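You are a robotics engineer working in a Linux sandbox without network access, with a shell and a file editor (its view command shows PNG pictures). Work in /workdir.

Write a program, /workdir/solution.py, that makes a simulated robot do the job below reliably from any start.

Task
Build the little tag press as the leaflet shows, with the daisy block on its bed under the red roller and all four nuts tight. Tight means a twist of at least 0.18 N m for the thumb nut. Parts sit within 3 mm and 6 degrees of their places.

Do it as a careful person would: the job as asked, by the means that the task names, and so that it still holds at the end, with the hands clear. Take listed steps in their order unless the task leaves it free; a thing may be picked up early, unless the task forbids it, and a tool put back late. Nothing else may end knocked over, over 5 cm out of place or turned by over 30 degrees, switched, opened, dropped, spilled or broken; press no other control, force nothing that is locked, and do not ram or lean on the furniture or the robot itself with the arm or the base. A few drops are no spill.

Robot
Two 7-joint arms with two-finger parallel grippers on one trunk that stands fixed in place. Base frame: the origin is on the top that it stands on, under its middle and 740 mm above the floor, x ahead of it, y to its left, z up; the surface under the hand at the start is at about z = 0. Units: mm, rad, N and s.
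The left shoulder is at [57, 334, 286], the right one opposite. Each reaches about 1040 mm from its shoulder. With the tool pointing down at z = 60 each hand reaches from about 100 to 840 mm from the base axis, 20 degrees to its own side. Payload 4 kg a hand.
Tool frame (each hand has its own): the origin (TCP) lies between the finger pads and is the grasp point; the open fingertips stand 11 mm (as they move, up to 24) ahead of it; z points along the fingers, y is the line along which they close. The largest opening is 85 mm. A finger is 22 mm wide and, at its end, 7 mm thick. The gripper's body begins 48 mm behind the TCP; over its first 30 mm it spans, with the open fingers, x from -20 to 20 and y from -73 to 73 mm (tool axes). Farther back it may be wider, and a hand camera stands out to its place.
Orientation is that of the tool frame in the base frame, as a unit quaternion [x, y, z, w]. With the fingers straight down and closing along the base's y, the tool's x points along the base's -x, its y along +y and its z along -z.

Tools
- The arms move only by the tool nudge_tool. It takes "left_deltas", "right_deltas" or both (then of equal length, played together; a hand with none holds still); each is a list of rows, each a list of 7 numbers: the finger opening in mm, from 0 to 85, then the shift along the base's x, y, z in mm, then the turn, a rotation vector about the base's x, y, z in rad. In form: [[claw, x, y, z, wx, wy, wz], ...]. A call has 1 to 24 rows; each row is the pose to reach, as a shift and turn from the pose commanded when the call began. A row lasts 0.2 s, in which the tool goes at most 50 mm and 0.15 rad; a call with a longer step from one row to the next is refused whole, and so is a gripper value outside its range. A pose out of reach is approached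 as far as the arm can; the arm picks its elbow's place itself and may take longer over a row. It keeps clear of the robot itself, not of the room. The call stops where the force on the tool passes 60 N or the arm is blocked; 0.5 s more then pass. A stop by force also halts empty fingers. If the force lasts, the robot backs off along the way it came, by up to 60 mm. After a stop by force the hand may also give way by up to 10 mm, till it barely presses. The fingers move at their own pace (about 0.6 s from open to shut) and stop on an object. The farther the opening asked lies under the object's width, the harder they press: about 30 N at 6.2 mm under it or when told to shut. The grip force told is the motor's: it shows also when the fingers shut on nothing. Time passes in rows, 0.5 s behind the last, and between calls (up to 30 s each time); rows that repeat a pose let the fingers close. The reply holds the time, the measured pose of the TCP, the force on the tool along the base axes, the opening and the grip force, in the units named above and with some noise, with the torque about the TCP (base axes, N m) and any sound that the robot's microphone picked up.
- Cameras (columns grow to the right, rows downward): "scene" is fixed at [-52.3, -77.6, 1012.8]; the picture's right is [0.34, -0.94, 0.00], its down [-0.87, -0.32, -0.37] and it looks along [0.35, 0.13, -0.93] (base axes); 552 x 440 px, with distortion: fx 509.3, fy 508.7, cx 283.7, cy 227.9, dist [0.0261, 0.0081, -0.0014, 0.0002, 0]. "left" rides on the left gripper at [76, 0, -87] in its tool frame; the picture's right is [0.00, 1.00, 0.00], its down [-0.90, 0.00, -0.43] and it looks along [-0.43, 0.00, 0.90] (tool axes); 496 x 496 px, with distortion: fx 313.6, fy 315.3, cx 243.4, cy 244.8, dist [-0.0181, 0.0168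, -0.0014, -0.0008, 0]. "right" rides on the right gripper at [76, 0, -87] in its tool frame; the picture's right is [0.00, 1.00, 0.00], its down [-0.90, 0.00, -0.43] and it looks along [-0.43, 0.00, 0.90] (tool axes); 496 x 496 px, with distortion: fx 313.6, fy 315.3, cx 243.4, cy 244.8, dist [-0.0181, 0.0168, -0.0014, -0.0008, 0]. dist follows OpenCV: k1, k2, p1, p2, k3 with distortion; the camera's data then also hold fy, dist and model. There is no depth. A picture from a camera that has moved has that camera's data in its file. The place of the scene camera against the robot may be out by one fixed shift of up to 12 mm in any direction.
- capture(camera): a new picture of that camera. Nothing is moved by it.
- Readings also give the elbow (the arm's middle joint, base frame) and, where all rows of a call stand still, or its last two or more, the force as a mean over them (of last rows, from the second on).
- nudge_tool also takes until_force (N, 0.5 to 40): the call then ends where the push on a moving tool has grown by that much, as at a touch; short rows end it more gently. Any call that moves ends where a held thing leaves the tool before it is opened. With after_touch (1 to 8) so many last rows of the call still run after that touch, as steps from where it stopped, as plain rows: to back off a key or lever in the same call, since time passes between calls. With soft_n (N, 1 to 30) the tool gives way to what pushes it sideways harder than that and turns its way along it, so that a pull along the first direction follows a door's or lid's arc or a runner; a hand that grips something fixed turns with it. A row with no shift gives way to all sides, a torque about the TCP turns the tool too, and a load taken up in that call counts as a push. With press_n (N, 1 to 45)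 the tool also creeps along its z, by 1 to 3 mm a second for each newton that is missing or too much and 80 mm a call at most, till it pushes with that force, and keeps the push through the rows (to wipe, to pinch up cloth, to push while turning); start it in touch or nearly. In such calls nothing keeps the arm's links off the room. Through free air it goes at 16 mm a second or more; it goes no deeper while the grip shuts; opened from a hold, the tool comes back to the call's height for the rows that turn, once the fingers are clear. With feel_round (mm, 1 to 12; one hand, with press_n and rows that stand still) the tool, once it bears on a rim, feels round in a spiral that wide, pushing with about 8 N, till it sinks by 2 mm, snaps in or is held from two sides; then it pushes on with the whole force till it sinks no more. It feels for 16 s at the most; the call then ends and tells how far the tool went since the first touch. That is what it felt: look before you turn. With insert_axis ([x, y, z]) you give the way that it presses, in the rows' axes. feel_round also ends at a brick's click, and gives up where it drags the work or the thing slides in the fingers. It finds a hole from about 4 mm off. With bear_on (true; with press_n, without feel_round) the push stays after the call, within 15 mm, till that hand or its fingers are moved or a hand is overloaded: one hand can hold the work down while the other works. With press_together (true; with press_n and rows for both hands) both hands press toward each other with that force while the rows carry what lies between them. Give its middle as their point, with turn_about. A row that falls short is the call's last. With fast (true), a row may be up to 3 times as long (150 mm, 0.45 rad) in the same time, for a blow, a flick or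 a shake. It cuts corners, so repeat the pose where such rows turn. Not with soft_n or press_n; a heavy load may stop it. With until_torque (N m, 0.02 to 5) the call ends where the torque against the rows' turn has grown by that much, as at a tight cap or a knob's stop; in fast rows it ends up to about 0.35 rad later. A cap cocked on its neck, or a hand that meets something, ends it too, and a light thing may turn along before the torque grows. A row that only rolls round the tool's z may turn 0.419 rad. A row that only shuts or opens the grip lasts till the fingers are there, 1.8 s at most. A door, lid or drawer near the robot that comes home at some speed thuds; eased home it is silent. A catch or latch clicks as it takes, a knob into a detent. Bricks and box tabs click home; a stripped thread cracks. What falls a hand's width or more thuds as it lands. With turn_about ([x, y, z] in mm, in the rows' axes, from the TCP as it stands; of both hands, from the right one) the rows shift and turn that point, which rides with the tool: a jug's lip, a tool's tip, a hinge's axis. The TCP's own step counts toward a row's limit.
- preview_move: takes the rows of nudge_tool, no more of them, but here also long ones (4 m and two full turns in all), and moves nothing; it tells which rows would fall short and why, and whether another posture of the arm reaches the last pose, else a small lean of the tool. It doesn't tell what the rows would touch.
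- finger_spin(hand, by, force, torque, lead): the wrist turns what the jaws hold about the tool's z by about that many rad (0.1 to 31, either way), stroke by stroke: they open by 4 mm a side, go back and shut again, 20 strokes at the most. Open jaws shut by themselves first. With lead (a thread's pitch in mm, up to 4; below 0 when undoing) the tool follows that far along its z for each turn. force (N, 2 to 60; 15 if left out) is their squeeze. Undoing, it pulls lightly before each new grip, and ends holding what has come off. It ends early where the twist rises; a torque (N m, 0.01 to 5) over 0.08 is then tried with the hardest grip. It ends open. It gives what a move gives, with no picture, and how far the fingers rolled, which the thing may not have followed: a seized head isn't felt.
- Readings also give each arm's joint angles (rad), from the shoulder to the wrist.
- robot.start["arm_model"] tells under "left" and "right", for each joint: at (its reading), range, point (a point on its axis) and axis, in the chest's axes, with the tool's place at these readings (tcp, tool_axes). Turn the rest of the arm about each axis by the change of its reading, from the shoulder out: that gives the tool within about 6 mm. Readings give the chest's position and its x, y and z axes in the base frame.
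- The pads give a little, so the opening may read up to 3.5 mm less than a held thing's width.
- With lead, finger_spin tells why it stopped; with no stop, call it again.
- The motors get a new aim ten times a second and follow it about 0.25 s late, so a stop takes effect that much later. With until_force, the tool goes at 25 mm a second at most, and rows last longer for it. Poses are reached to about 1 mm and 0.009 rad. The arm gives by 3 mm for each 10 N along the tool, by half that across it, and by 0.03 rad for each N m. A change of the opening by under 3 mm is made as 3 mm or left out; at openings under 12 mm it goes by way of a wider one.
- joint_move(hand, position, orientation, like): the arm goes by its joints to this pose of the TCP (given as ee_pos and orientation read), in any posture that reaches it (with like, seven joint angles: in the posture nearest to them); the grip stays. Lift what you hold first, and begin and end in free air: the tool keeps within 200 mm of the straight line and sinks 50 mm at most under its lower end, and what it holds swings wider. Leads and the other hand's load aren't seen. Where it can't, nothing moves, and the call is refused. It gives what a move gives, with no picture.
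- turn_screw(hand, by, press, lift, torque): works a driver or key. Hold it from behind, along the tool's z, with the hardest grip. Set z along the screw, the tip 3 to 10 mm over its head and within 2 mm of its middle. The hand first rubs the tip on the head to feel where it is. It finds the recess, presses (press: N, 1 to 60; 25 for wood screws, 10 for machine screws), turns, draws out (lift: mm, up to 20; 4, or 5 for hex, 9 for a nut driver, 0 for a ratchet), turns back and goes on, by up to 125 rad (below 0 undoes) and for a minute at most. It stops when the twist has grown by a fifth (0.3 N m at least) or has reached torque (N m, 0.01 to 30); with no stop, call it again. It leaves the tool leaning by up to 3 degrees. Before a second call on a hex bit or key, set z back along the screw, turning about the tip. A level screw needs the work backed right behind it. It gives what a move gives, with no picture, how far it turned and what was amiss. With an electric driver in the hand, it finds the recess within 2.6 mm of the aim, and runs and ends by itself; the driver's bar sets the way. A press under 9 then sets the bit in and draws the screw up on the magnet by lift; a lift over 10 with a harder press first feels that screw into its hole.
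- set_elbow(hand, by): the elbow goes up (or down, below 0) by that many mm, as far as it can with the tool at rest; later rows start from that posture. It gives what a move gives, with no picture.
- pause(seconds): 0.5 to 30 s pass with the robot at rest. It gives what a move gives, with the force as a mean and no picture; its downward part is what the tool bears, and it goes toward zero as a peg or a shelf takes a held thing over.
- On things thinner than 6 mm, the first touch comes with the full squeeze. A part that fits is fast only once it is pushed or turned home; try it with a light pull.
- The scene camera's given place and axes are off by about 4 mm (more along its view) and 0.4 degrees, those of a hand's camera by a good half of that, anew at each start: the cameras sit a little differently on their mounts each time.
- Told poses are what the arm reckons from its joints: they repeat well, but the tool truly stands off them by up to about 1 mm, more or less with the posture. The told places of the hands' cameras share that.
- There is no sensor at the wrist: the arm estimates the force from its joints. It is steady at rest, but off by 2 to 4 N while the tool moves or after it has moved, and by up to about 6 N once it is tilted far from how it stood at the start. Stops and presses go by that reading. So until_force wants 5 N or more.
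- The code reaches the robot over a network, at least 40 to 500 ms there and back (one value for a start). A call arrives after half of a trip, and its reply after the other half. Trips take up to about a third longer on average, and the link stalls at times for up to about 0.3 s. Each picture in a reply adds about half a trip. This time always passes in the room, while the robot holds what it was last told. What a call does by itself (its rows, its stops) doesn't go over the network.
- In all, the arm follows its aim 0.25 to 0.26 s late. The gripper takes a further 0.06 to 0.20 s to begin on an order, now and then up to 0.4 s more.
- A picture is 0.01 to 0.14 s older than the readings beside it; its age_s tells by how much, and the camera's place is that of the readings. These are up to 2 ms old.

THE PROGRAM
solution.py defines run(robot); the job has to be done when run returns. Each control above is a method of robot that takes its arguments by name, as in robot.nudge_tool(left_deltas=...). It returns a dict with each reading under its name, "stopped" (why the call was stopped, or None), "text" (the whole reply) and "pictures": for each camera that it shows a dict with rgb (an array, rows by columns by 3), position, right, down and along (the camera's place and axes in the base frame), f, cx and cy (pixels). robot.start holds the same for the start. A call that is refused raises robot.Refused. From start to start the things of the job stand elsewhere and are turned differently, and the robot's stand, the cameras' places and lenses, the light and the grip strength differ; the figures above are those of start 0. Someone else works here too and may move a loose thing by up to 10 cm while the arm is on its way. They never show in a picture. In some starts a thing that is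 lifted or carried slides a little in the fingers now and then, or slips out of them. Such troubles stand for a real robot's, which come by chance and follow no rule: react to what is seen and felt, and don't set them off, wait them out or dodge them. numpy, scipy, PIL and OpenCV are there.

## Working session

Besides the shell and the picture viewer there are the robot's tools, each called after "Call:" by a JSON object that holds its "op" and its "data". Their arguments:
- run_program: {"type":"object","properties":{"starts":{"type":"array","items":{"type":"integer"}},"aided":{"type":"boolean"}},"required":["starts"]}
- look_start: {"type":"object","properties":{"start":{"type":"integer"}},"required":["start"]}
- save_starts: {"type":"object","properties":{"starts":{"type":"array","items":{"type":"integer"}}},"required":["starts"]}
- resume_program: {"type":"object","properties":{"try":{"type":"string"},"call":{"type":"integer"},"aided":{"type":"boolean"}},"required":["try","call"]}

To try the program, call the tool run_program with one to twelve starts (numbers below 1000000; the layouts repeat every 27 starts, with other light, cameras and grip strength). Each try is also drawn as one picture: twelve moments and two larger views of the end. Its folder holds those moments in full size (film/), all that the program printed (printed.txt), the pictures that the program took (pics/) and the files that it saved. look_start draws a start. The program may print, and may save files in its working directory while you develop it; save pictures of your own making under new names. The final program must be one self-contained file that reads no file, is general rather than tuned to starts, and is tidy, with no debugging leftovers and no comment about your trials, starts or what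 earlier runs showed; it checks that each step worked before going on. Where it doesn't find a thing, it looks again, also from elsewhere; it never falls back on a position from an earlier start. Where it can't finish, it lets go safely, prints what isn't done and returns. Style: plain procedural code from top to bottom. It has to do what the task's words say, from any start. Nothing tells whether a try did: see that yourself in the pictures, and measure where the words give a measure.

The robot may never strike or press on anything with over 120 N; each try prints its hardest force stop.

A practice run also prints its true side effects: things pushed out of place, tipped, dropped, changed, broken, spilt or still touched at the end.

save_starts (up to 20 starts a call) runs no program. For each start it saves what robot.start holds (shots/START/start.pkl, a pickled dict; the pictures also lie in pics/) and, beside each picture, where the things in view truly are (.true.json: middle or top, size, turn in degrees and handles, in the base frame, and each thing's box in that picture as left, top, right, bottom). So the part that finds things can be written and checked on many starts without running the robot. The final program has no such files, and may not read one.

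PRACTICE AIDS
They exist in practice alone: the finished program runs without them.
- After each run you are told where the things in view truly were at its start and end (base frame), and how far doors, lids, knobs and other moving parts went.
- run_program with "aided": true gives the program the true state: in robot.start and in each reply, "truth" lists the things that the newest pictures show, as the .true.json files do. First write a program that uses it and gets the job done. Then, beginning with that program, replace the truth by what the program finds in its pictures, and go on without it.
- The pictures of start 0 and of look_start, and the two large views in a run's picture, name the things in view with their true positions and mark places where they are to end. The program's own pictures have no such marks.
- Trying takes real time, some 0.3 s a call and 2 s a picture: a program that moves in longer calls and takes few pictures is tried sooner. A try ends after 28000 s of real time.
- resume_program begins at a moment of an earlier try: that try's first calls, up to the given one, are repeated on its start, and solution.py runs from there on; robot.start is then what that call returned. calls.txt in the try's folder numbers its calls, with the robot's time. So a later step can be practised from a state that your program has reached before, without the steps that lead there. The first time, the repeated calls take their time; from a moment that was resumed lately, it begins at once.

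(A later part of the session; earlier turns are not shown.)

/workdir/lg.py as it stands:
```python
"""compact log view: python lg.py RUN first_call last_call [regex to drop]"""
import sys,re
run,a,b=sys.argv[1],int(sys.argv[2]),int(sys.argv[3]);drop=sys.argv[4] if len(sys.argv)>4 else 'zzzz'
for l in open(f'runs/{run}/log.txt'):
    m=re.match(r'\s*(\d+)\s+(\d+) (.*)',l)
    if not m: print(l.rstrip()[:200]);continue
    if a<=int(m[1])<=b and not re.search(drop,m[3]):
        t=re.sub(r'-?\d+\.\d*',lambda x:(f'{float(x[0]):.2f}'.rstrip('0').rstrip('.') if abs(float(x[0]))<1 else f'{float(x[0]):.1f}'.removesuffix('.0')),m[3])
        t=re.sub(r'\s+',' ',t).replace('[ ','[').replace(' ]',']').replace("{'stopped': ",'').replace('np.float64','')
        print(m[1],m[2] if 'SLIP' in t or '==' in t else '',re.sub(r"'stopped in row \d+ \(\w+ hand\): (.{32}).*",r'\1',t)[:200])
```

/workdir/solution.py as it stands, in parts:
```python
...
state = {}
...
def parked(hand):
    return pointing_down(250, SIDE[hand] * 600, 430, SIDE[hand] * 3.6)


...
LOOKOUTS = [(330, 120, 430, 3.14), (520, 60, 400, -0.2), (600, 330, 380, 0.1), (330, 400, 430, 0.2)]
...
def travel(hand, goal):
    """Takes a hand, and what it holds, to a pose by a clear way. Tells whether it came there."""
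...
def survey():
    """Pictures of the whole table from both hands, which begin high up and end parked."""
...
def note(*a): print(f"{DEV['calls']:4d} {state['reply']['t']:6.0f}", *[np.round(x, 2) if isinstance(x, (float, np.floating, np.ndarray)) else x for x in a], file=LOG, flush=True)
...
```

```bash
cd /workdir; head -c 28000 src/i_work.py
```

```text
# ---------------------------------------------------------------- handling the parts

NAMES = {"frame": "side frame", "steel": "steel roller", "bed": "press bed", "daisy": "daisy block",
         "bearing": "bearing block", "rubber": "rubber roller", "pressure": "pressure block", "bar": "bridge bar",
         "nut": "thumb nut"}
OVER_STUDS = 163
NUT_TWIST = 0.22


def tool_for(place):
    """The tool pose that brings the load to this place."""
    return place @ inverse(state["load"][1])


def fit_load(view, in_hand, spread, starts=(pose(),)):
    thing = MODELS[state["load"][0]], view["tool"] @ in_hand
    share, motion = best_fit([view], [thing], starts, spread, view["tool"], scenery()[:-1])
    return share, inverse(view["tool"]) @ motion @ thing[1]


def gauge_load(view):
    """Measures a gripped part while it still stands, and how far from there the camera alone would put it."""
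    kind, in_hand = state["load"]
    _, in_hand = fit_load(view, in_hand, (1.5, 0.5, 0.05, 0.01, 0.003, 0.02), [flat(x, 0) for x in (0, -2, 2)])
    _, seen = fit_load(view, in_hand, (2, 0.5, 3, 0.01, 0.02, 0.02))
    note("gauge", kind, vec(in_hand @ inverse(state["load"][1])), vec(seen @ inverse(in_hand)), _)  #DEV
    keep("gauge", view, [(kind, view["tool"] @ in_hand)])  #DEV
    state["load"] = kind, in_hand
    state["bias"] = seen @ inverse(in_hand) if distance(seen, in_hand) < 5 else pose()


def measure_load(view):
    """Measures how the load sits in the fingers. Tells whether it is seen there, about as it was gripped."""
    kind, seen = state["load"][0], state["bias"] @ state["load"][1]
    firm = fit_load(view, seen, (0.5, 0.5, 0.05, 0.01, 0.005, 0.02))
    slides = [pose((x, 0, z), turn * Y) for x in (0, -5, 5) for z in (0, 5, 11, 18) for turn in (0, -0.15, 0.15)]
    loose = fit_load(view, seen, (3, 0.5, 3, 0.01, 0.1, 0.02), slides[:1] if firm[0] > 0.75 else slides)
    slid = loose[1] @ inverse(firm[1])
    changed = distance(slid, pose()) > 1.5 or np.linalg.norm(turn_between(pose(), slid)) > 0.015
    explained = [edges_explained(view, MODELS[kind], view["tool"] @ in_hand) for _, in_hand in (firm, loose)]
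    share, seen = loose if changed and loose[0] > firm[0] + 0.11 and explained[1] > explained[0] else firm
    note("load", kind, vec(firm[1] @ inverse(state["bias"] @ state["load"][1])), firm[0], vec(slid), loose[0], "SLID" * (seen is loose[1]))  #DEV
    keep("load", view, [(kind, view["tool"] @ seen)])  #DEV
    if share < 0.3:
        return False
    state["load"] = kind, inverse(state["bias"]) @ seen
    slid = state["load"][1] @ state["plan"]["grip"]
    return distance(slid, pose()) < 7 and np.linalg.norm(turn_between(pose(), slid)) < 0.15


def lift_out(hand, place):
    """Lifts the load straight up till nothing is round it any more. Tells whether it came free."""
    kind, start, room = state["load"][0], tool_pose(hand), obstacles(hand, press_things())
    hemmed = [height for height in range(30, 160, 10) if part_gap(kind, raised(place, height), room) < 3]
    if not hemmed:
        return move(hand, [raised(start, 30)], step=10)
    return move(hand, [raised(start, hemmed[-1] + 20)], step=5, until_force=20)


def take(plan):
    """Grips a part as planned and lifts it. Tells whether it is in the fingers."""
    part, hand, grip, width = plan["part"], plan["hand"], plan["grip"], plan["width"]
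    planned = plan["from"] @ grip
    state["claw"][hand] = open_width(width)
    if not travel(hand, backed_off(planned)):
        part["failed"].append((hand, planned))
        return False
    part["pose"] = plan["from"]
    if not confirm(look(hand), part):
        hunt(part, plan["from"][:3, 3])
        return False
    place = part["pose"]
    goal = place @ grip
    if distance(goal, planned) > 6 or np.linalg.norm(turn_between(planned, goal)) > 0.15:
        return False
    move(hand, [backed_off(goal, 45), goal], step=5, until_force=10)
    off = inverse(tool_pose(hand)) @ goal
    note("at grip", vec(off), np.array(reading(hand, "ft_force")))  #DEV
    if distance(off, pose()) < 3 and -4 < set_claw(hand, 0) - width < 3:
        note("gripped", reading(hand, "opening"), reading(hand, "gripper_force"))  #DEV
        in_hand = pose(off[:3, 3] * (1, 0, 1), turn_between(pose(), off) * Y) @ inverse(grip)
        state.update(plan=plan, load=(part["kind"], in_hand))
        part["pose"] = None
        gauge_load(look(hand))
        if lift_out(hand, place):
            return True
        move(hand, [goal], step=5, until_force=10)
    note("bad grip", reading(hand, "opening"))  #DEV
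    state["load"] = None
    set_claw(hand, open_width(width))
    move(hand, [backed_off(tool_pose(hand))], step=15)
    failed = [*part["failed"], (hand, goal)]
    hunt(part, place[:3, 3], [place])
    part["failed"] = failed
    return False


def let_go(hand):
    """Opens a little, draws back and opens wider."""
    width, state["load"] = reading(hand, "opening"), None
    set_claw(hand, width + 8)
    move(hand, [backed_off(tool_pose(hand), 18)], step=8)
    state["claw"][hand] = open_width(width)
    move(hand, [backed_off(tool_pose(hand), BACK_OFF - 18)], step=25)


def set_down(hand, part, place):
    """Stands the load on the table. Tells whether it is there."""
    if not travel(hand, raised(tool_for(place), 20)):
        return False
    measure_load(look(hand))
    goal = raised(tool_for(place), max(0, 0.5 - lowest(tool_for(place), round(reading(hand, "opening")))))
    if move(hand, [raised(goal, 6)], step=5, until_force=10):
        move(hand, [raised(goal, -1)], step=1.5, until_force=6)
    note("set down", vec(inverse(place) @ load_pose()))  #DEV
    if tool_pose(hand)[2, 3] - goal[2, 3] > 5:
        state["bare"] = np.minimum(state["bare"], np.linalg.norm(GROUND - place[:3, 3], axis=2) - 50)
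        move(hand, [raised(goal, 40)], step=15)
        return False
    let_go(hand)
    part["pose"], part["failed"] = place, []
    return True


def put_away(hand, part):
    """Frees the hand of its load on a bare place nearby; where there is none, on whatever is under it."""
    room, width = obstacles(hand, known_things()), round(reading(hand, "opening"))
    for attempt in range(5):
        places, here = np.reshape(relay_places(part, load_pose()), (-1, 4, 4)), tool_pose(hand)
        tools = tool_for(places)
        costs = 10 * tools[:, 2, 2] - 8 * places[:, 2, 2] + np.maximum(0, -lowest(tools, width))
        costs += [distance(here, tool) / 30 + 2 * np.linalg.norm(turn_between(here, tool)) for tool in tools]
        costs += strain(hand, tools, backed_off(tools), raised(tools, 40)) if len(tools) else 0
        clear = (places[k] for k in np.argsort(costs) if np.isfinite(costs[k]) and grip_gap(hand, tools[k], width, room) > 3)
        if any(set_down(hand, part, place) for place in itertools.islice(clear, attempt, attempt + 1)):
            return
    height = underside(tool_pose(hand), width, state["load"])
    move(hand, [raised(tool_pose(hand), -height - 2)], step=5, until_force=8)
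    place = load_pose()
    let_go(hand)
    hunt(part, place[:3, 3])


def hover(hand, seat, height):
    """Holds the load that high over its seat and measures both. Tells whether all is as it should be."""
    move(hand, [raised(tool_for(state["press"] @ seat), height)], step=5, until_force=14)
    view = look(hand)
    shown = measure_load(view) and measure_press([view])
    note("hover", vec(inverse(state["press"] @ seat) @ load_pose()))  #DEV
    return shown


def insert(hand, kind, seat):
    """Lowers the load into its seat. Tells whether it got all the way down."""
    entry, stop = ENTRY[kind] - seat[2, 3], state["plan"]["let go"]
    stages = [(entry + 3, 3, 10), (max(entry - 8, stop + 2), 2, 7)] + [(stop + 8, 5, 10)] * int(entry > stop + 17)
    stages.append((stop if stop and kind != "nut" else stop - 3, 1.5, 6))
    down = seat[2, 3] + stop + np.clip(entry - stop - 2.5, 2, 3.5)
    for aside in (0, 0, 1.2, -1.2):
        if not (hover(hand, seat, entry + 16) and hover(hand, seat, entry + 9)):
            break
        goal = tool_for(state["press"] @ seat) @ pose((aside, 0, 0))
        all(move(hand, [raised(goal, height)], step=step, until_force=force) for height, step, force in stages)
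        if down < load_pose()[2, 3] < down + 20:
            measure_load(look(hand))
        note("down", vec(inverse(state["press"] @ seat) @ load_pose()), np.array(reading(hand, "ft_force")))  #DEV
        if load_pose()[2, 3] < down:
            return True
        move(hand, [raised(tool_pose(hand), ENTRY[kind] + 16 - load_pose()[2, 3])], step=8)
    move(hand, [raised(tool_pose(hand), max(0, OVER_STUDS - load_pose()[2, 3]))], step=10)
    return False


def bring(hand, kind, seat):
    """Carries the load to a place high over its seat. Returns the seat, turned as suits the arm, or None."""
    for _ in range(3):
        choices = seat_choices(hand, kind, seat, state["load"][1])
        if not choices:
            return None
        seat = choices[0][1]
        if not travel(hand, raised(tool_for(state["press"] @ seat), OVER_STUDS - seat[2, 3])):
            return None
        view, expected = look(hand), state["press"]
        if not measure_load(view):
            return None
        if not measure_press([view]):
            find_press()
        elif distance(expected, state["press"]) < 8:
            return seat
    return None


def look_down_at(hand, part, seat):
    """Rises over the press and measures a part near its seat. Returns its pose, or None where it isn't seen there."""
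    move(hand, [raised(tool_pose(hand), max(0, 205 - tool_pose(hand)[2, 3]))])
    view, kind = look(hand), part["kind"]
    measure_press([view])
    place, starts, spread = state["press"] @ seat, [pose()], (1, 1, 1, 0.02, 0.02, 0.02)
    if kind == "nut":
        starts, spread = [pose(z * UP) for z in (0, 2.5, 5)], (0.1, 0.1, 1, 0.02, 0.02, 1e-4)
    elif kind == "bed":
        starts, spread = [flat(x, 0) for x in (0, -2, 2, -4, 4)], (1, 1, 0.3, 0.002, 0.002, 0.02)
    share, motion = best_fit([view], [(MODELS[kind], place)], starts, spread, place, scenery(part))
    frame = motion @ place
    note("in seat", kind, vec(inverse(state["press"] @ seat) @ frame), share)  #DEV
    keep("seat", view, [(kind, frame)])  #DEV
    return frame if share > 0.5 else None


def lies_in(part, seat):
    """Whether a part's measured pose is that of this seat, either way round.

    A nut may still be up on its thread, and the bed anywhere along its supports.
    """
    if part["pose"] is None:
        return False
    off, kind = inverse(state["press"] @ seat) @ part["pose"], part["kind"]
    axes = [2] if kind == "nut" else [0] if kind in ON_REST else [0, 2]
    in_line = all(abs(off[axis, axis]) > np.cos(0.1 if kind == "nut" else 0.06) for axis in axes)
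    upright = off[2, 2] > 0 or kind in ("bar", *ON_REST)
    shift = apply(off, MODELS[kind]["middle"]) - MODELS[kind]["middle"]
    centred = np.linalg.norm(shift[:2] / ((45, 4) if kind == "bed" else 2.2)) < 1
    return in_line and upright and centred and -3 < shift[2] < (8 if kind == "nut" else 2.6)


def build_in(hand, part, seat):
    """Leaves the load in its seat, and measures where it then lies."""
    seat = bring(hand, part["kind"], seat)
    if seat is not None and insert(hand, part["kind"], seat):
        let_go(hand)
        part["pose"] = look_down_at(hand, part, seat)
        if not lies_in(part, seat):
            hunt(part, (state["press"] @ seat)[:3, 3], [state["press"] @ seat])


def carry_out(plan, seat):
    """Takes a part and brings it to the seat or to the place that the plan names. Finds it again if it falls."""
    part, hand = plan["part"], plan["hand"]
    note("== plan", part["kind"], hand, plan["cost"], vec(plan["from"]), vec(plan["grip"]), plan["relay"] is not None and vec(plan["relay"]))  #DEV
    try:
        if take(plan) and measure_load(look(hand)):
            test_drop(plan, seat)  #DEV
            if plan["relay"] is None:
                build_in(hand, part, seat)
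            else:
                set_down(hand, part, plan["relay"])
        if state["load"]:
            note("put away")  #DEV
            put_away(hand, part)
    except Slipped:
        near, state["load"] = load_pose()[:3, 3], None
        note("SLIPPED", near, extras(state["reply"]))  #DEV
        set_claw(hand, open_width(plan["width"]))
        move(hand, [backed_off(tool_pose(hand), 50)], step=5, until_force=15)
        place = state["press"] @ seat
        hunt(part, near, [place] * int(np.linalg.norm((near - place[:3, 3])[:2]) < 40))


def slide(part):
    """Lays the shut fingers on a part that no hand can take, and slides it. Tells whether there was room to."""
    plan = plan_slide(part)
    if plan is None:
        return False
    hand, tool, shift = plan
    note("== slide", part["kind"], hand, vec(part["pose"]), vec(tool), shift)  #DEV
    state["claw"][hand] = 0
    if travel(hand, backed_off(tool)):
        move(hand, [backed_off(tool, 12)], step=5, until_force=10)
        move(hand, [backed_off(tool, -4)], step=2, until_force=6)
        if distance(tool_pose(hand), tool) < 8:
            move(hand, [pose(shift) @ tool_pose(hand)], step=5, press_n=7)
            note("slid", vec(inverse(tool) @ tool_pose(hand)), np.array(reading(hand, "ft_force")))  #DEV
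        move(hand, [backed_off(tool_pose(hand))], step=15)
    hunt(part, part["pose"][:3, 3] + shift, [pose(shift) @ part["pose"]])
    return True


def loose_parts(kind=None):
    return [part for part in state["parts"] if part["seat"] is None and kind in (None, part["kind"])]


def first_seat(part):
    return dict(STEPS)[part["kind"]][0]


def plan_aside(part, away_from=None):
    """A plan to move a part to a place on the table from where it can be fetched later, or None."""
    return plan_grip(part, first_seat(part), relay_places(part, part["pose"], away_from), direct=False)


def plan_by_relay(part, seat):
    """A plan that may lead over the table. A roller that no hand can take from above is tried from aslant."""
    lying = part["pose"]
    plans = [plan_grip(part, seat, relay_places(part, lying), stands_upright(part))]
    if plans[0] is None and part["kind"] in ON_REST:
        for roll in (0.26, -0.26, 0.44, -0.44):
            part["pose"] = brought_to_rest(part["kind"], lying) @ pose(turn=roll * X)
            plans.append(plan_aside(part))
        part["pose"] = lying
    return cheapest(plans)


def cheapest(plans):
    return min(filter(None, plans), key=lambda plan: plan["cost"], default=None)


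def choose(parts, seat):
    """The easiest plan to bring one of these parts nearer to its seat, or None."""
    plan = cheapest(plan_grip(part, seat) for part in parts if stands_upright(part))
    if plan and plan["cost"] <= RELAY_COST:
        return plan
    return cheapest([plan, *(plan_by_relay(part, seat) for part in parts)])


def make_room(part):
    """Moves a neighbour away from a part that no hand can take, or else slides the part. Tells whether it could."""
    near = [(other, other["pose"]) for other in loose_parts()
            if other is not part and other["pose"] is not None and distance(other["pose"], part["pose"]) < 170]
    near.sort(key=lambda entry: distance(entry[1], part["pose"]))
    blocker = None
    for other, _ in near[:4]:
        other["pose"] = None
        if plan_by_relay(part, first_seat(part)):
            blocker = other
            break
    for other, place in near:
        other["pose"] = place
    if blocker and (plan := plan_aside(blocker, part["pose"][:3, 3])):
        carry_out(plan, first_seat(blocker))
        return True
    return slide(part)


def clear_round_press():
    """Moves those parts aside that the hands could no longer reach once the press has grown."""
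    for part in loose_parts():
        earlier = [(MODELS[kind], state["press"] @ seat) for kind, seats in
                   itertools.takewhile(lambda step: step[0] != part["kind"], STEPS) for seat in seats]
        for _ in range(6):
            if part["pose"] is None or distance(part["pose"], state["press"]) > 300:
                break
            if plan_grip(part, None, in_the_way=earlier):
                break
            if plan := plan_aside(part):
                carry_out(plan, first_seat(part))
            elif not slide(part):
                break


def measure_bed(bed):
    """Measures where the bed lies along its supports, and the daisy block with it."""
    daisy = [part for part in state["parts"] if part["kind"] == "daisy" and part["seat"] is not None]
    starts, views = [flat(x, 0) for x in range(-44, 45, 2)], []
    for _ in range(3):
        views += look_at(raised(state["press"], 60)[:3, 3], 220, 1, views)
        if views and measure_press(views[-1:]):
            place, things = place_of(bed), [(MODELS[part["kind"]], place_of(part)) for part in (bed, *daisy)]
            others = [thing for thing in scenery(bed) if not daisy or thing[0] is not MODELS["daisy"]]
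            share, motion = best_fit(views[-1:], things, starts, (1, 1, 0.3, 0.002, 0.002, 0.02), place, others)
            seat = inverse(state["press"]) @ motion @ place
            note("bed", vec(seat), share)  #DEV
            keep("bed", views[-1], [("bed", motion @ place)])  #DEV
            if share > 0.5:
                bed["seat"] = flat(*seat[:2, 3], wrap(2 * yaw_of(seat)) / 2, bed["seat"][2, 3])
                for part in daisy:
                    part["seat"] = raised(bed["seat"], 10)
                return
    raise Unfinished("the press bed isn't to be seen on its supports")


def draw_bed(bed, seat):
    """Takes the bed by an end and draws it along its supports to this seat."""
    width, choices = 2 * MODELS["bed"]["half"][1], []
    for hand, end, a in itertools.product(HANDS, (-85, -81, 81, 85), BOTH):
        goal = state["press"] @ seat @ grip_pose(a * Y, -UP, width, np.array((end, 0, 1.5)))
        start = pose((bed["seat"] - seat)[0, 3] * state["press"][:3, 0]) @ goal
        room = obstacles(hand, known_things(bed))
        gap = min(grip_gap(hand, tool, width, room) for tool in (start, goal))
        cost = strain(hand, start, goal, backed_off(start))[0] + 3 * (hand != state["hand"]) - 2 * min(gap, 4)
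        choices += [(cost, hand, start, goal)] * int(gap > 0.3 and np.isfinite(cost))
    for _, hand, start, goal in sorted(choices, key=lambda choice: choice[0])[:3]:
        state["claw"][hand] = open_width(width)
        if travel(hand, backed_off(start)):
            if move(hand, [backed_off(start, 30), start], step=5, until_force=10):
                set_claw(hand, 0)
                move(hand, [goal], step=2, until_force=15)
                note("drawn", vec(inverse(start) @ tool_pose(hand)), reading(hand, "opening"), np.array(reading(hand, "ft_force")))  #DEV
            let_go(hand)
            return


def centre_bed():
    """Sees to it that the bed lies in the middle of the press. Returns its seat."""
    bed = next(part for part in state["parts"] if part["kind"] == "bed")
    for allowed in (1.3, 1.3, 1.8, 2.4):
        measure_bed(bed)
        if distance(bed["seat"], first_seat(bed)) < allowed:
            return bed["seat"]
        draw_bed(bed, first_seat(bed))
    raise Unfinished("the press bed won't stay in the middle")


def find_some(kind):
    """The loose parts of a kind whose places are known, after a search if there is none."""
    if all(part["pose"] is None for part in loose_parts(kind)):
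        rollers = [part["pose"][:3, 3] for part in loose_parts() if part["kind"] in ON_REST and part["pose"] is not None]
        hunt(loose_parts(kind)[0], rollers[0] if rollers and kind in ON_REST else None)
    return [part for part in loose_parts(kind) if part["pose"] is not None]


def install(kind, seat):
    """Puts one part of this kind into this seat. Returns that part."""
    for _ in range(20):
        if kind == "daisy":
            seat = raised(centre_bed(), 10)
        parts = find_some(kind)
        for part in parts:
            if lies_in(part, seat):
                part["seat"] = seat
                return part
        plan = choose(parts, seat)
        if plan is None:
            if not any(make_room(part) for part in parts):
                raise Unfinished(f"no hand can take a {NAMES[kind]}")
        elif len(plan["part"]["failed"]) <= 3 or not slide(plan["part"]):
            carry_out(plan, seat)
    raise Unfinished(f"a {NAMES[kind]} won't go into its place")


def wring(hand):
    """Turns the nut between the fingers as far as the pads take it along. Shutting on it can turn it back a little."""
    set_claw(hand, 0)
    command("nudge_tool", **{hand + "_deltas": [[0, 0, 0, 0, 0, 0, -0.05 * k] for k in range(1, 7)]})
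    set_claw(hand, 34)
    command("nudge_tool", **{hand + "_deltas": [[34, 0, 0, 0, 0, 0, 0.1 * k] for k in range(1, 4)]})
    nut_yaw(hand)  #DEV


def spin_down(hand):
    """Spins the nut between the fingers down and wrings it home. Tells whether it then bears the twist."""
    rolled = 0
    while rolled < 50:
        reply = command("finger_spin", hand=hand, by=31, force=15, torque=NUT_TWIST, lead=1.0)
        note("spin", extras(reply), vec(inverse(state["press"]) @ tool_pose(hand))[:3])  #DEV
        rolled = np.inf if reply["stopped"] else rolled + max(reply.get("fingers rolled", 0), 8)
    nut_yaw(hand)  #DEV
    wring(hand)
    reply = command("finger_spin", hand=hand, by=3, force=15, torque=NUT_TWIST)
    note("check", extras(reply))  #DEV
    nut_yaw(hand)  #DEV
    wring(hand)
    return "torque asked for" in str(reply["stopped"])


def tighten(part):
    """Screws a nut that sits on its stud down till it is tight."""
    grip, seat = grips("nut")[0][0], part["seat"]
    for _ in range(4):
        choices = [(cost + 5 * (hand != state["hand"]) + np.linalg.norm(turn_between(tool_pose(hand), state["press"] @ turned @ grip)),
                    hand, turned) for hand in HANDS for cost, turned in seat_choices(hand, "nut", seat, inverse(grip))]
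        _, hand, turned = min(choices, key=lambda choice: choice[0])
        state["claw"][hand] = 34
        if not travel(hand, raised(state["press"] @ turned @ grip, 55)):
            continue
        place = look_down_at(hand, part, seat)
        if place is not None:
            goal = raised(state["press"] @ turned @ grip, np.clip(place[2, 3] - seat[2, 3], 1, 5))
            tight = move(hand, [raised(goal, 25), goal], step=5, until_force=10) and spin_down(hand)
            place = look_down_at(hand, part, seat)
            if tight and place is not None and place[2, 3] < seat[2, 3] + 2.5:
                return
    raise Unfinished("a thumb nut won't get tight")


def withdraw():
    """Sets down what is still held and parks the working hand."""
    hand = state["hand"]
    with contextlib.suppress(Unfinished, Slipped, state["robot"].Refused):
        if state["load"]:
            put_away(hand, state["plan"]["part"])
    state["load"] = None
    with contextlib.suppress(Unfinished, state["robot"].Refused):
        travel(state["hand"], parked(state["hand"]))


def run(robot):
    state.update(robot=robot, start=robot.start, reply=robot.start, hand="left", load=None, parts=[], fixed=[],
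                 claw={hand: 85.0 for hand in HANDS}, mount={hand: MOUNT for hand in HANDS})
    to_do = [(kind, seat) for kind, seats in STEPS for seat in seats]
    try:
        if not resumed():  #DEV
            first_look()
            clear_round_press()
        while to_do:
            kind, seat = to_do[0]
            if checkpoint(kind, seat): to_do.pop(0); continue  #DEV
            if kind == "rubber":
                centre_bed()
            part = install(kind, seat)
            if kind == "nut":
                tighten(part)
            to_do.pop(0)
        test_bed()  #DEV
        centre_bed()
        print("The press is built.")
    except (Unfinished, robot.Refused) as reason:
        print(f"Stopped: {reason}. Not done:", ", ".join(NAMES[kind] for kind, _ in to_do))
    if "fence" in state:
        withdraw()
```

```bash
cd /workdir; tail -c +28001 src/i_work.py; cat src/z_dev.py; cat build.py
```

```text
import pickle, time, traceback, base64, zlib
LOG = open('log.txt', 'w')
DEV = {'calls': 0, 'truth': [], 'views': open('views.pkl', 'wb'), 'n': 0}
KIND = {'tag press base': 'base', 'side frame': 'frame', 'bearing block': 'bearing', 'pressure block': 'pressure', 'bridge bar': 'bar', 'steel roller': 'steel', 'rubber roller': 'rubber', 'press bed': 'bed', 'daisy relief block': 'daisy', 'thumb nut': 'nut'}
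np.set_printoptions(suppress=True, linewidth=200)
def note(*a): print(f"{DEV['calls']:4d} {state['reply']['t']:6.0f}", *[np.round(x, 2) if isinstance(x, (float, np.floating, np.ndarray)) else x for x in a], file=LOG, flush=True)
def vec(m): return np.r_[m[:3, 3], np.degrees(Rotation.from_matrix(m[:3, :3]).as_rotvec())]
def extras(r): return {k: (v[:75] if isinstance(v, str) and k == 'stopped' else v) for k, v in r.items() if not k.startswith(('left_', 'right_', 'chest', 'truth', 'text', 'pictures')) and k != 't' and 'allow a turn' not in k}
def keep(tag, view, things):
    pickle.dump(dict(tag=tag, call=view.get('call'), things=things, press=state.get('press'), load=state['load'], parts=[dict(p) for p in state['parts']]), DEV['views']); DEV['views'].flush()
_command, _look, _run = command, look, run
def command(name, **a):
    DEV['calls'] += 1
    try: r = _command(name, **a)
    except state['robot'].Refused as e: note('REFUSED', name, str(e)[:200]); raise
    except Slipped: note('   heard', state['reply'].get('heard')); raise
    if 'truth' in r and name == 'capture':
        for t in r['truth']:
            k = KIND.get(t['name'], t['name'])
            key = (k, tuple(t['centre']), t.get('yaw'))
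            held = state['load'] and state['load'][0] == k and np.linalg.norm(np.subtract(t['centre'], load_pose()[:3, 3])) < 90
            if not held and not any(o[0] == k and np.abs(np.subtract(o[1], key[1])).max() < 1.5 for o in DEV['truth']):
                DEV['truth'].append(key); note('   TRUTH', *key, t.get('size'))
    if r.get('heard'): note('   SOUND', r['heard'])
    return r
def look(hand):
    v = _look(hand); v['call'] = DEV['calls']
    pickle.dump(dict(tag='view', call=v['call'], view={k: x for k, x in v.items() if k not in ('image', 'rgb', 'blockers')}), DEV['views']); DEV['views'].flush()
    return v
def pack():
    s = {k: v for k, v in state.items() if k not in ('robot', 'reply', 'fixed', 'start', 'bare', 'fence', 'inland')}
    s['start'] = {k: state['start'][k] for k in ('arm_model', 'chest position')}
    s['fixed'] = [([k for k in MODELS if MODELS[k] is m][0], f) for m, f in state['fixed']]
    s['bare'] = np.uint8(np.minimum(state['bare'], 250)); s['fence'] = np.int16(state['fence']); s['inland'] = np.uint8(np.minimum(state['inland'], 250))
    return zlib.compress(pickle.dumps((s, DEV['calls'], DEV['n'])))
def resumed():
    if not RESUME: return False
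    s, DEV['calls'], DEV['skip'] = pickle.loads(zlib.decompress(base64.b64decode(RESUME)))
    s['fixed'] = [(MODELS[k], f) for k, f in s['fixed']]; s['bare'] = np.float32(s['bare']); s['inland'] = np.float32(s['inland'])
    state.update(s); command('pause', seconds=0.5)
    return True
def checkpoint(kind, seat):
    DEV['n'] += 1
    if DEV['n'] < DEV.get('skip', 0) or DEV['n'] > LAST: return True
    note('######## step', DEV['n'], kind, 'cpu', round(time.process_time()))
    open(f"state{DEV['n']}_{DEV['calls']}.bin", 'wb').write(pack())
    return False
def nut_yaw(hand):
    if 'truth' in state['start'] or 'truth' in state['robot'].start:
        r = command('capture', camera=hand); here = tool_pose(hand)[:2, 3]
        note('   nut yaw', [t['yaw'] for t in r['truth'] if t['name'] == 'thumb nut' and np.linalg.norm(np.subtract(t['centre'][:2], here)) < 10])
def test_drop(plan, seat):
    """practice only: lets the load fall near the press"""
    if not DROP or plan['relay'] is not None or DEV.get('dropped') == DEV['n']: return
    rng = DEV.setdefault('rng', np.random.default_rng(int(abs(state['robot'].start['right_ee_pos'][0] * 1000 + state['robot'].start['left_ee_pos'][1] * 10))))
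    DEV['dropped'] = DEV['n']
    if rng.random() > DROP: return
    hand, kind = plan['hand'], plan['part']['kind']
    seat = seat_choices(hand, kind, seat, state['load'][1])[0][1]
    way = find_way(hand, tool_pose(hand), raised(tool_for(state['press'] @ seat), OVER_STUDS - seat[2, 3]), round(reading(hand, 'opening')), state['load'])
    if not way: return
    near = [k for k, t in enumerate(way) if np.all(np.abs(apply(inverse(state['press']), (t @ state['load'][1])[:3, 3])[:2]) < (135, 105))]
    early = rng.random() < 0.6
    k = rng.integers(max(1, near[0])) if early else rng.choice(near); move(hand, way[1:k + 1] or way[:1])
    if early:
        tilted = tool_pose(hand) @ pose((0, 0, -12), np.r_[rng.uniform(-0.4, 0.4, 2), 0])
        if postures(hand, tilted)[2][0] > 0.1 and clearance(hand, tilted, postures(hand, tilted)[1][0], 85, obstacles(hand, known_things()), state['load']) > 12: move(hand, [tilted])
    note('TEST DROP', vec(inverse(state['press']) @ load_pose()))
    load, state['load'] = state['load'], None
    set_claw(hand, open_width(plan['width'])); state['load'] = load
    raise Slipped
def run(robot):
    try: _run(robot)
    except Exception: note(traceback.format_exc()); print(traceback.format_exc()[-400:])
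    note('end')

def test_bed():
    if not DROP: return
    bed = next(part for part in state["parts"] if part["kind"] == "bed")
    centre_bed(); x = np.random.default_rng(DEV['calls']).choice([-14, -6, -2.5, 2.5, 6, 14]); note('TEST BED', x)
    draw_bed(bed, flat(x, 0, 0, 52))
"""python build.py final | dev [last=N] [resume=path]"""
import sys,glob,base64,re
opt=dict(a.split('=',1) for a in sys.argv[2:])
text=''.join(open(f).read() for f in sorted(glob.glob('src/[a-y]_*.py')))
if sys.argv[1]=='final':
    text=text.replace('''        if not resumed():  #DEV\n            first_look()\n            clear''','''        first_look()\n        clear''')
    text=''.join(l for l in text.splitlines(True) if '#DEV' not in l)
else:
    text+=open('src/z_dev.py').read()+f"LAST={opt.get('last',99)}\nDROP={opt.get('drop')}\nRESUME={base64.b64encode(open(opt['resume'],'rb').read()) if 'resume' in opt else None}\n"+opt.get('extra','')
compile(text,'solution.py','exec')
open(opt.get('out','solution.py'),'w').write(text.rstrip()+'\n')
print(len(text.splitlines()),'lines')
```

```bash
cd /workdir; export OMP_NUM_THREADS=1 OPENBLAS_NUM_THREADS=1; cat > /tmp/extra26.txt <<'EOF'
tighten=lambda p:None
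_clear=clear_round_press
def clear_round_press():
    state["claw"].update(left=85, right=85)
    if travel(state["hand"], parked(state["hand"])):
        vs = survey(LOOKOUTS[1]); note("SECOND LOOKOUTS", len(vs))
    _clear()
EOF
python build.py dev drop=0.25 "extra=$(cat /tmp/extra26.txt)"; tail -12 solution.py; rm -rf /tmp/src_026; cp -r src /tmp/src_026; df -h /workdir | tail -1; cat an.sh
```

```text
2341 lines
    centre_bed(); x = np.random.default_rng(DEV['calls']).choice([-14, -6, -2.5, 2.5, 6, 14]); note('TEST BED', x)
    draw_bed(bed, flat(x, 0, 0, 52))
LAST=99
DROP=0.25
RESUME=None
tighten=lambda p:None
_clear=clear_round_press
def clear_round_press():
    state["claw"].update(left=85, right=85)
    if travel(state["hand"], parked(state["hand"])):
        vs = survey(LOOKOUTS[1]); note("SECOND LOOKOUTS", len(vs))
    _clear()
/dev/vda        252G  4.0G   78G   5% /
#!/bin/bash
# anomalies per run: an.sh PREFIX
for r in runs/$1_*; do r=${r#runs/}; echo -n "${r#*start}: "; python lg.py $r 0 9000 | python -c "
import sys,re
o=[];kind=''
for l in sys.stdin:
    w=l.split()
    if '== plan' in l: kind=w[4][:3]; o+=[w[0]+':relay-'+kind]*(0 if l.rstrip().endswith('False') else 0)
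    for key,t in (('SLIPPED','SLIP'),('bad grip','badgrip'),('put away','putaway'),('== slide','slide'),('REFUSED','REFUSED'),('by the joints','joints'),('Traceback','CRASH'),('by shape','shape'),(' drawn','drawn'),('SOUND','sound'),('TEST DROP','test'),(' hunt ','hunt'),('short by','short')):
        if key in l: o.append(w[0]+':'+t+('-'+kind if t in('SLIP','badgrip','putaway','hunt') else ''))
    if w[1:2]==['check'] and 'torque asked' not in l: o.append(w[0]+':CHECK?')
    if w[1:2]==['down']:
        z=float(re.findall(r'-?[\d.]+',l.split('down')[1])[2])
        if z>8.5: o.append(f'{w[0]}:stuck-{kind}{z:.0f}')
print(*o)"; done
```

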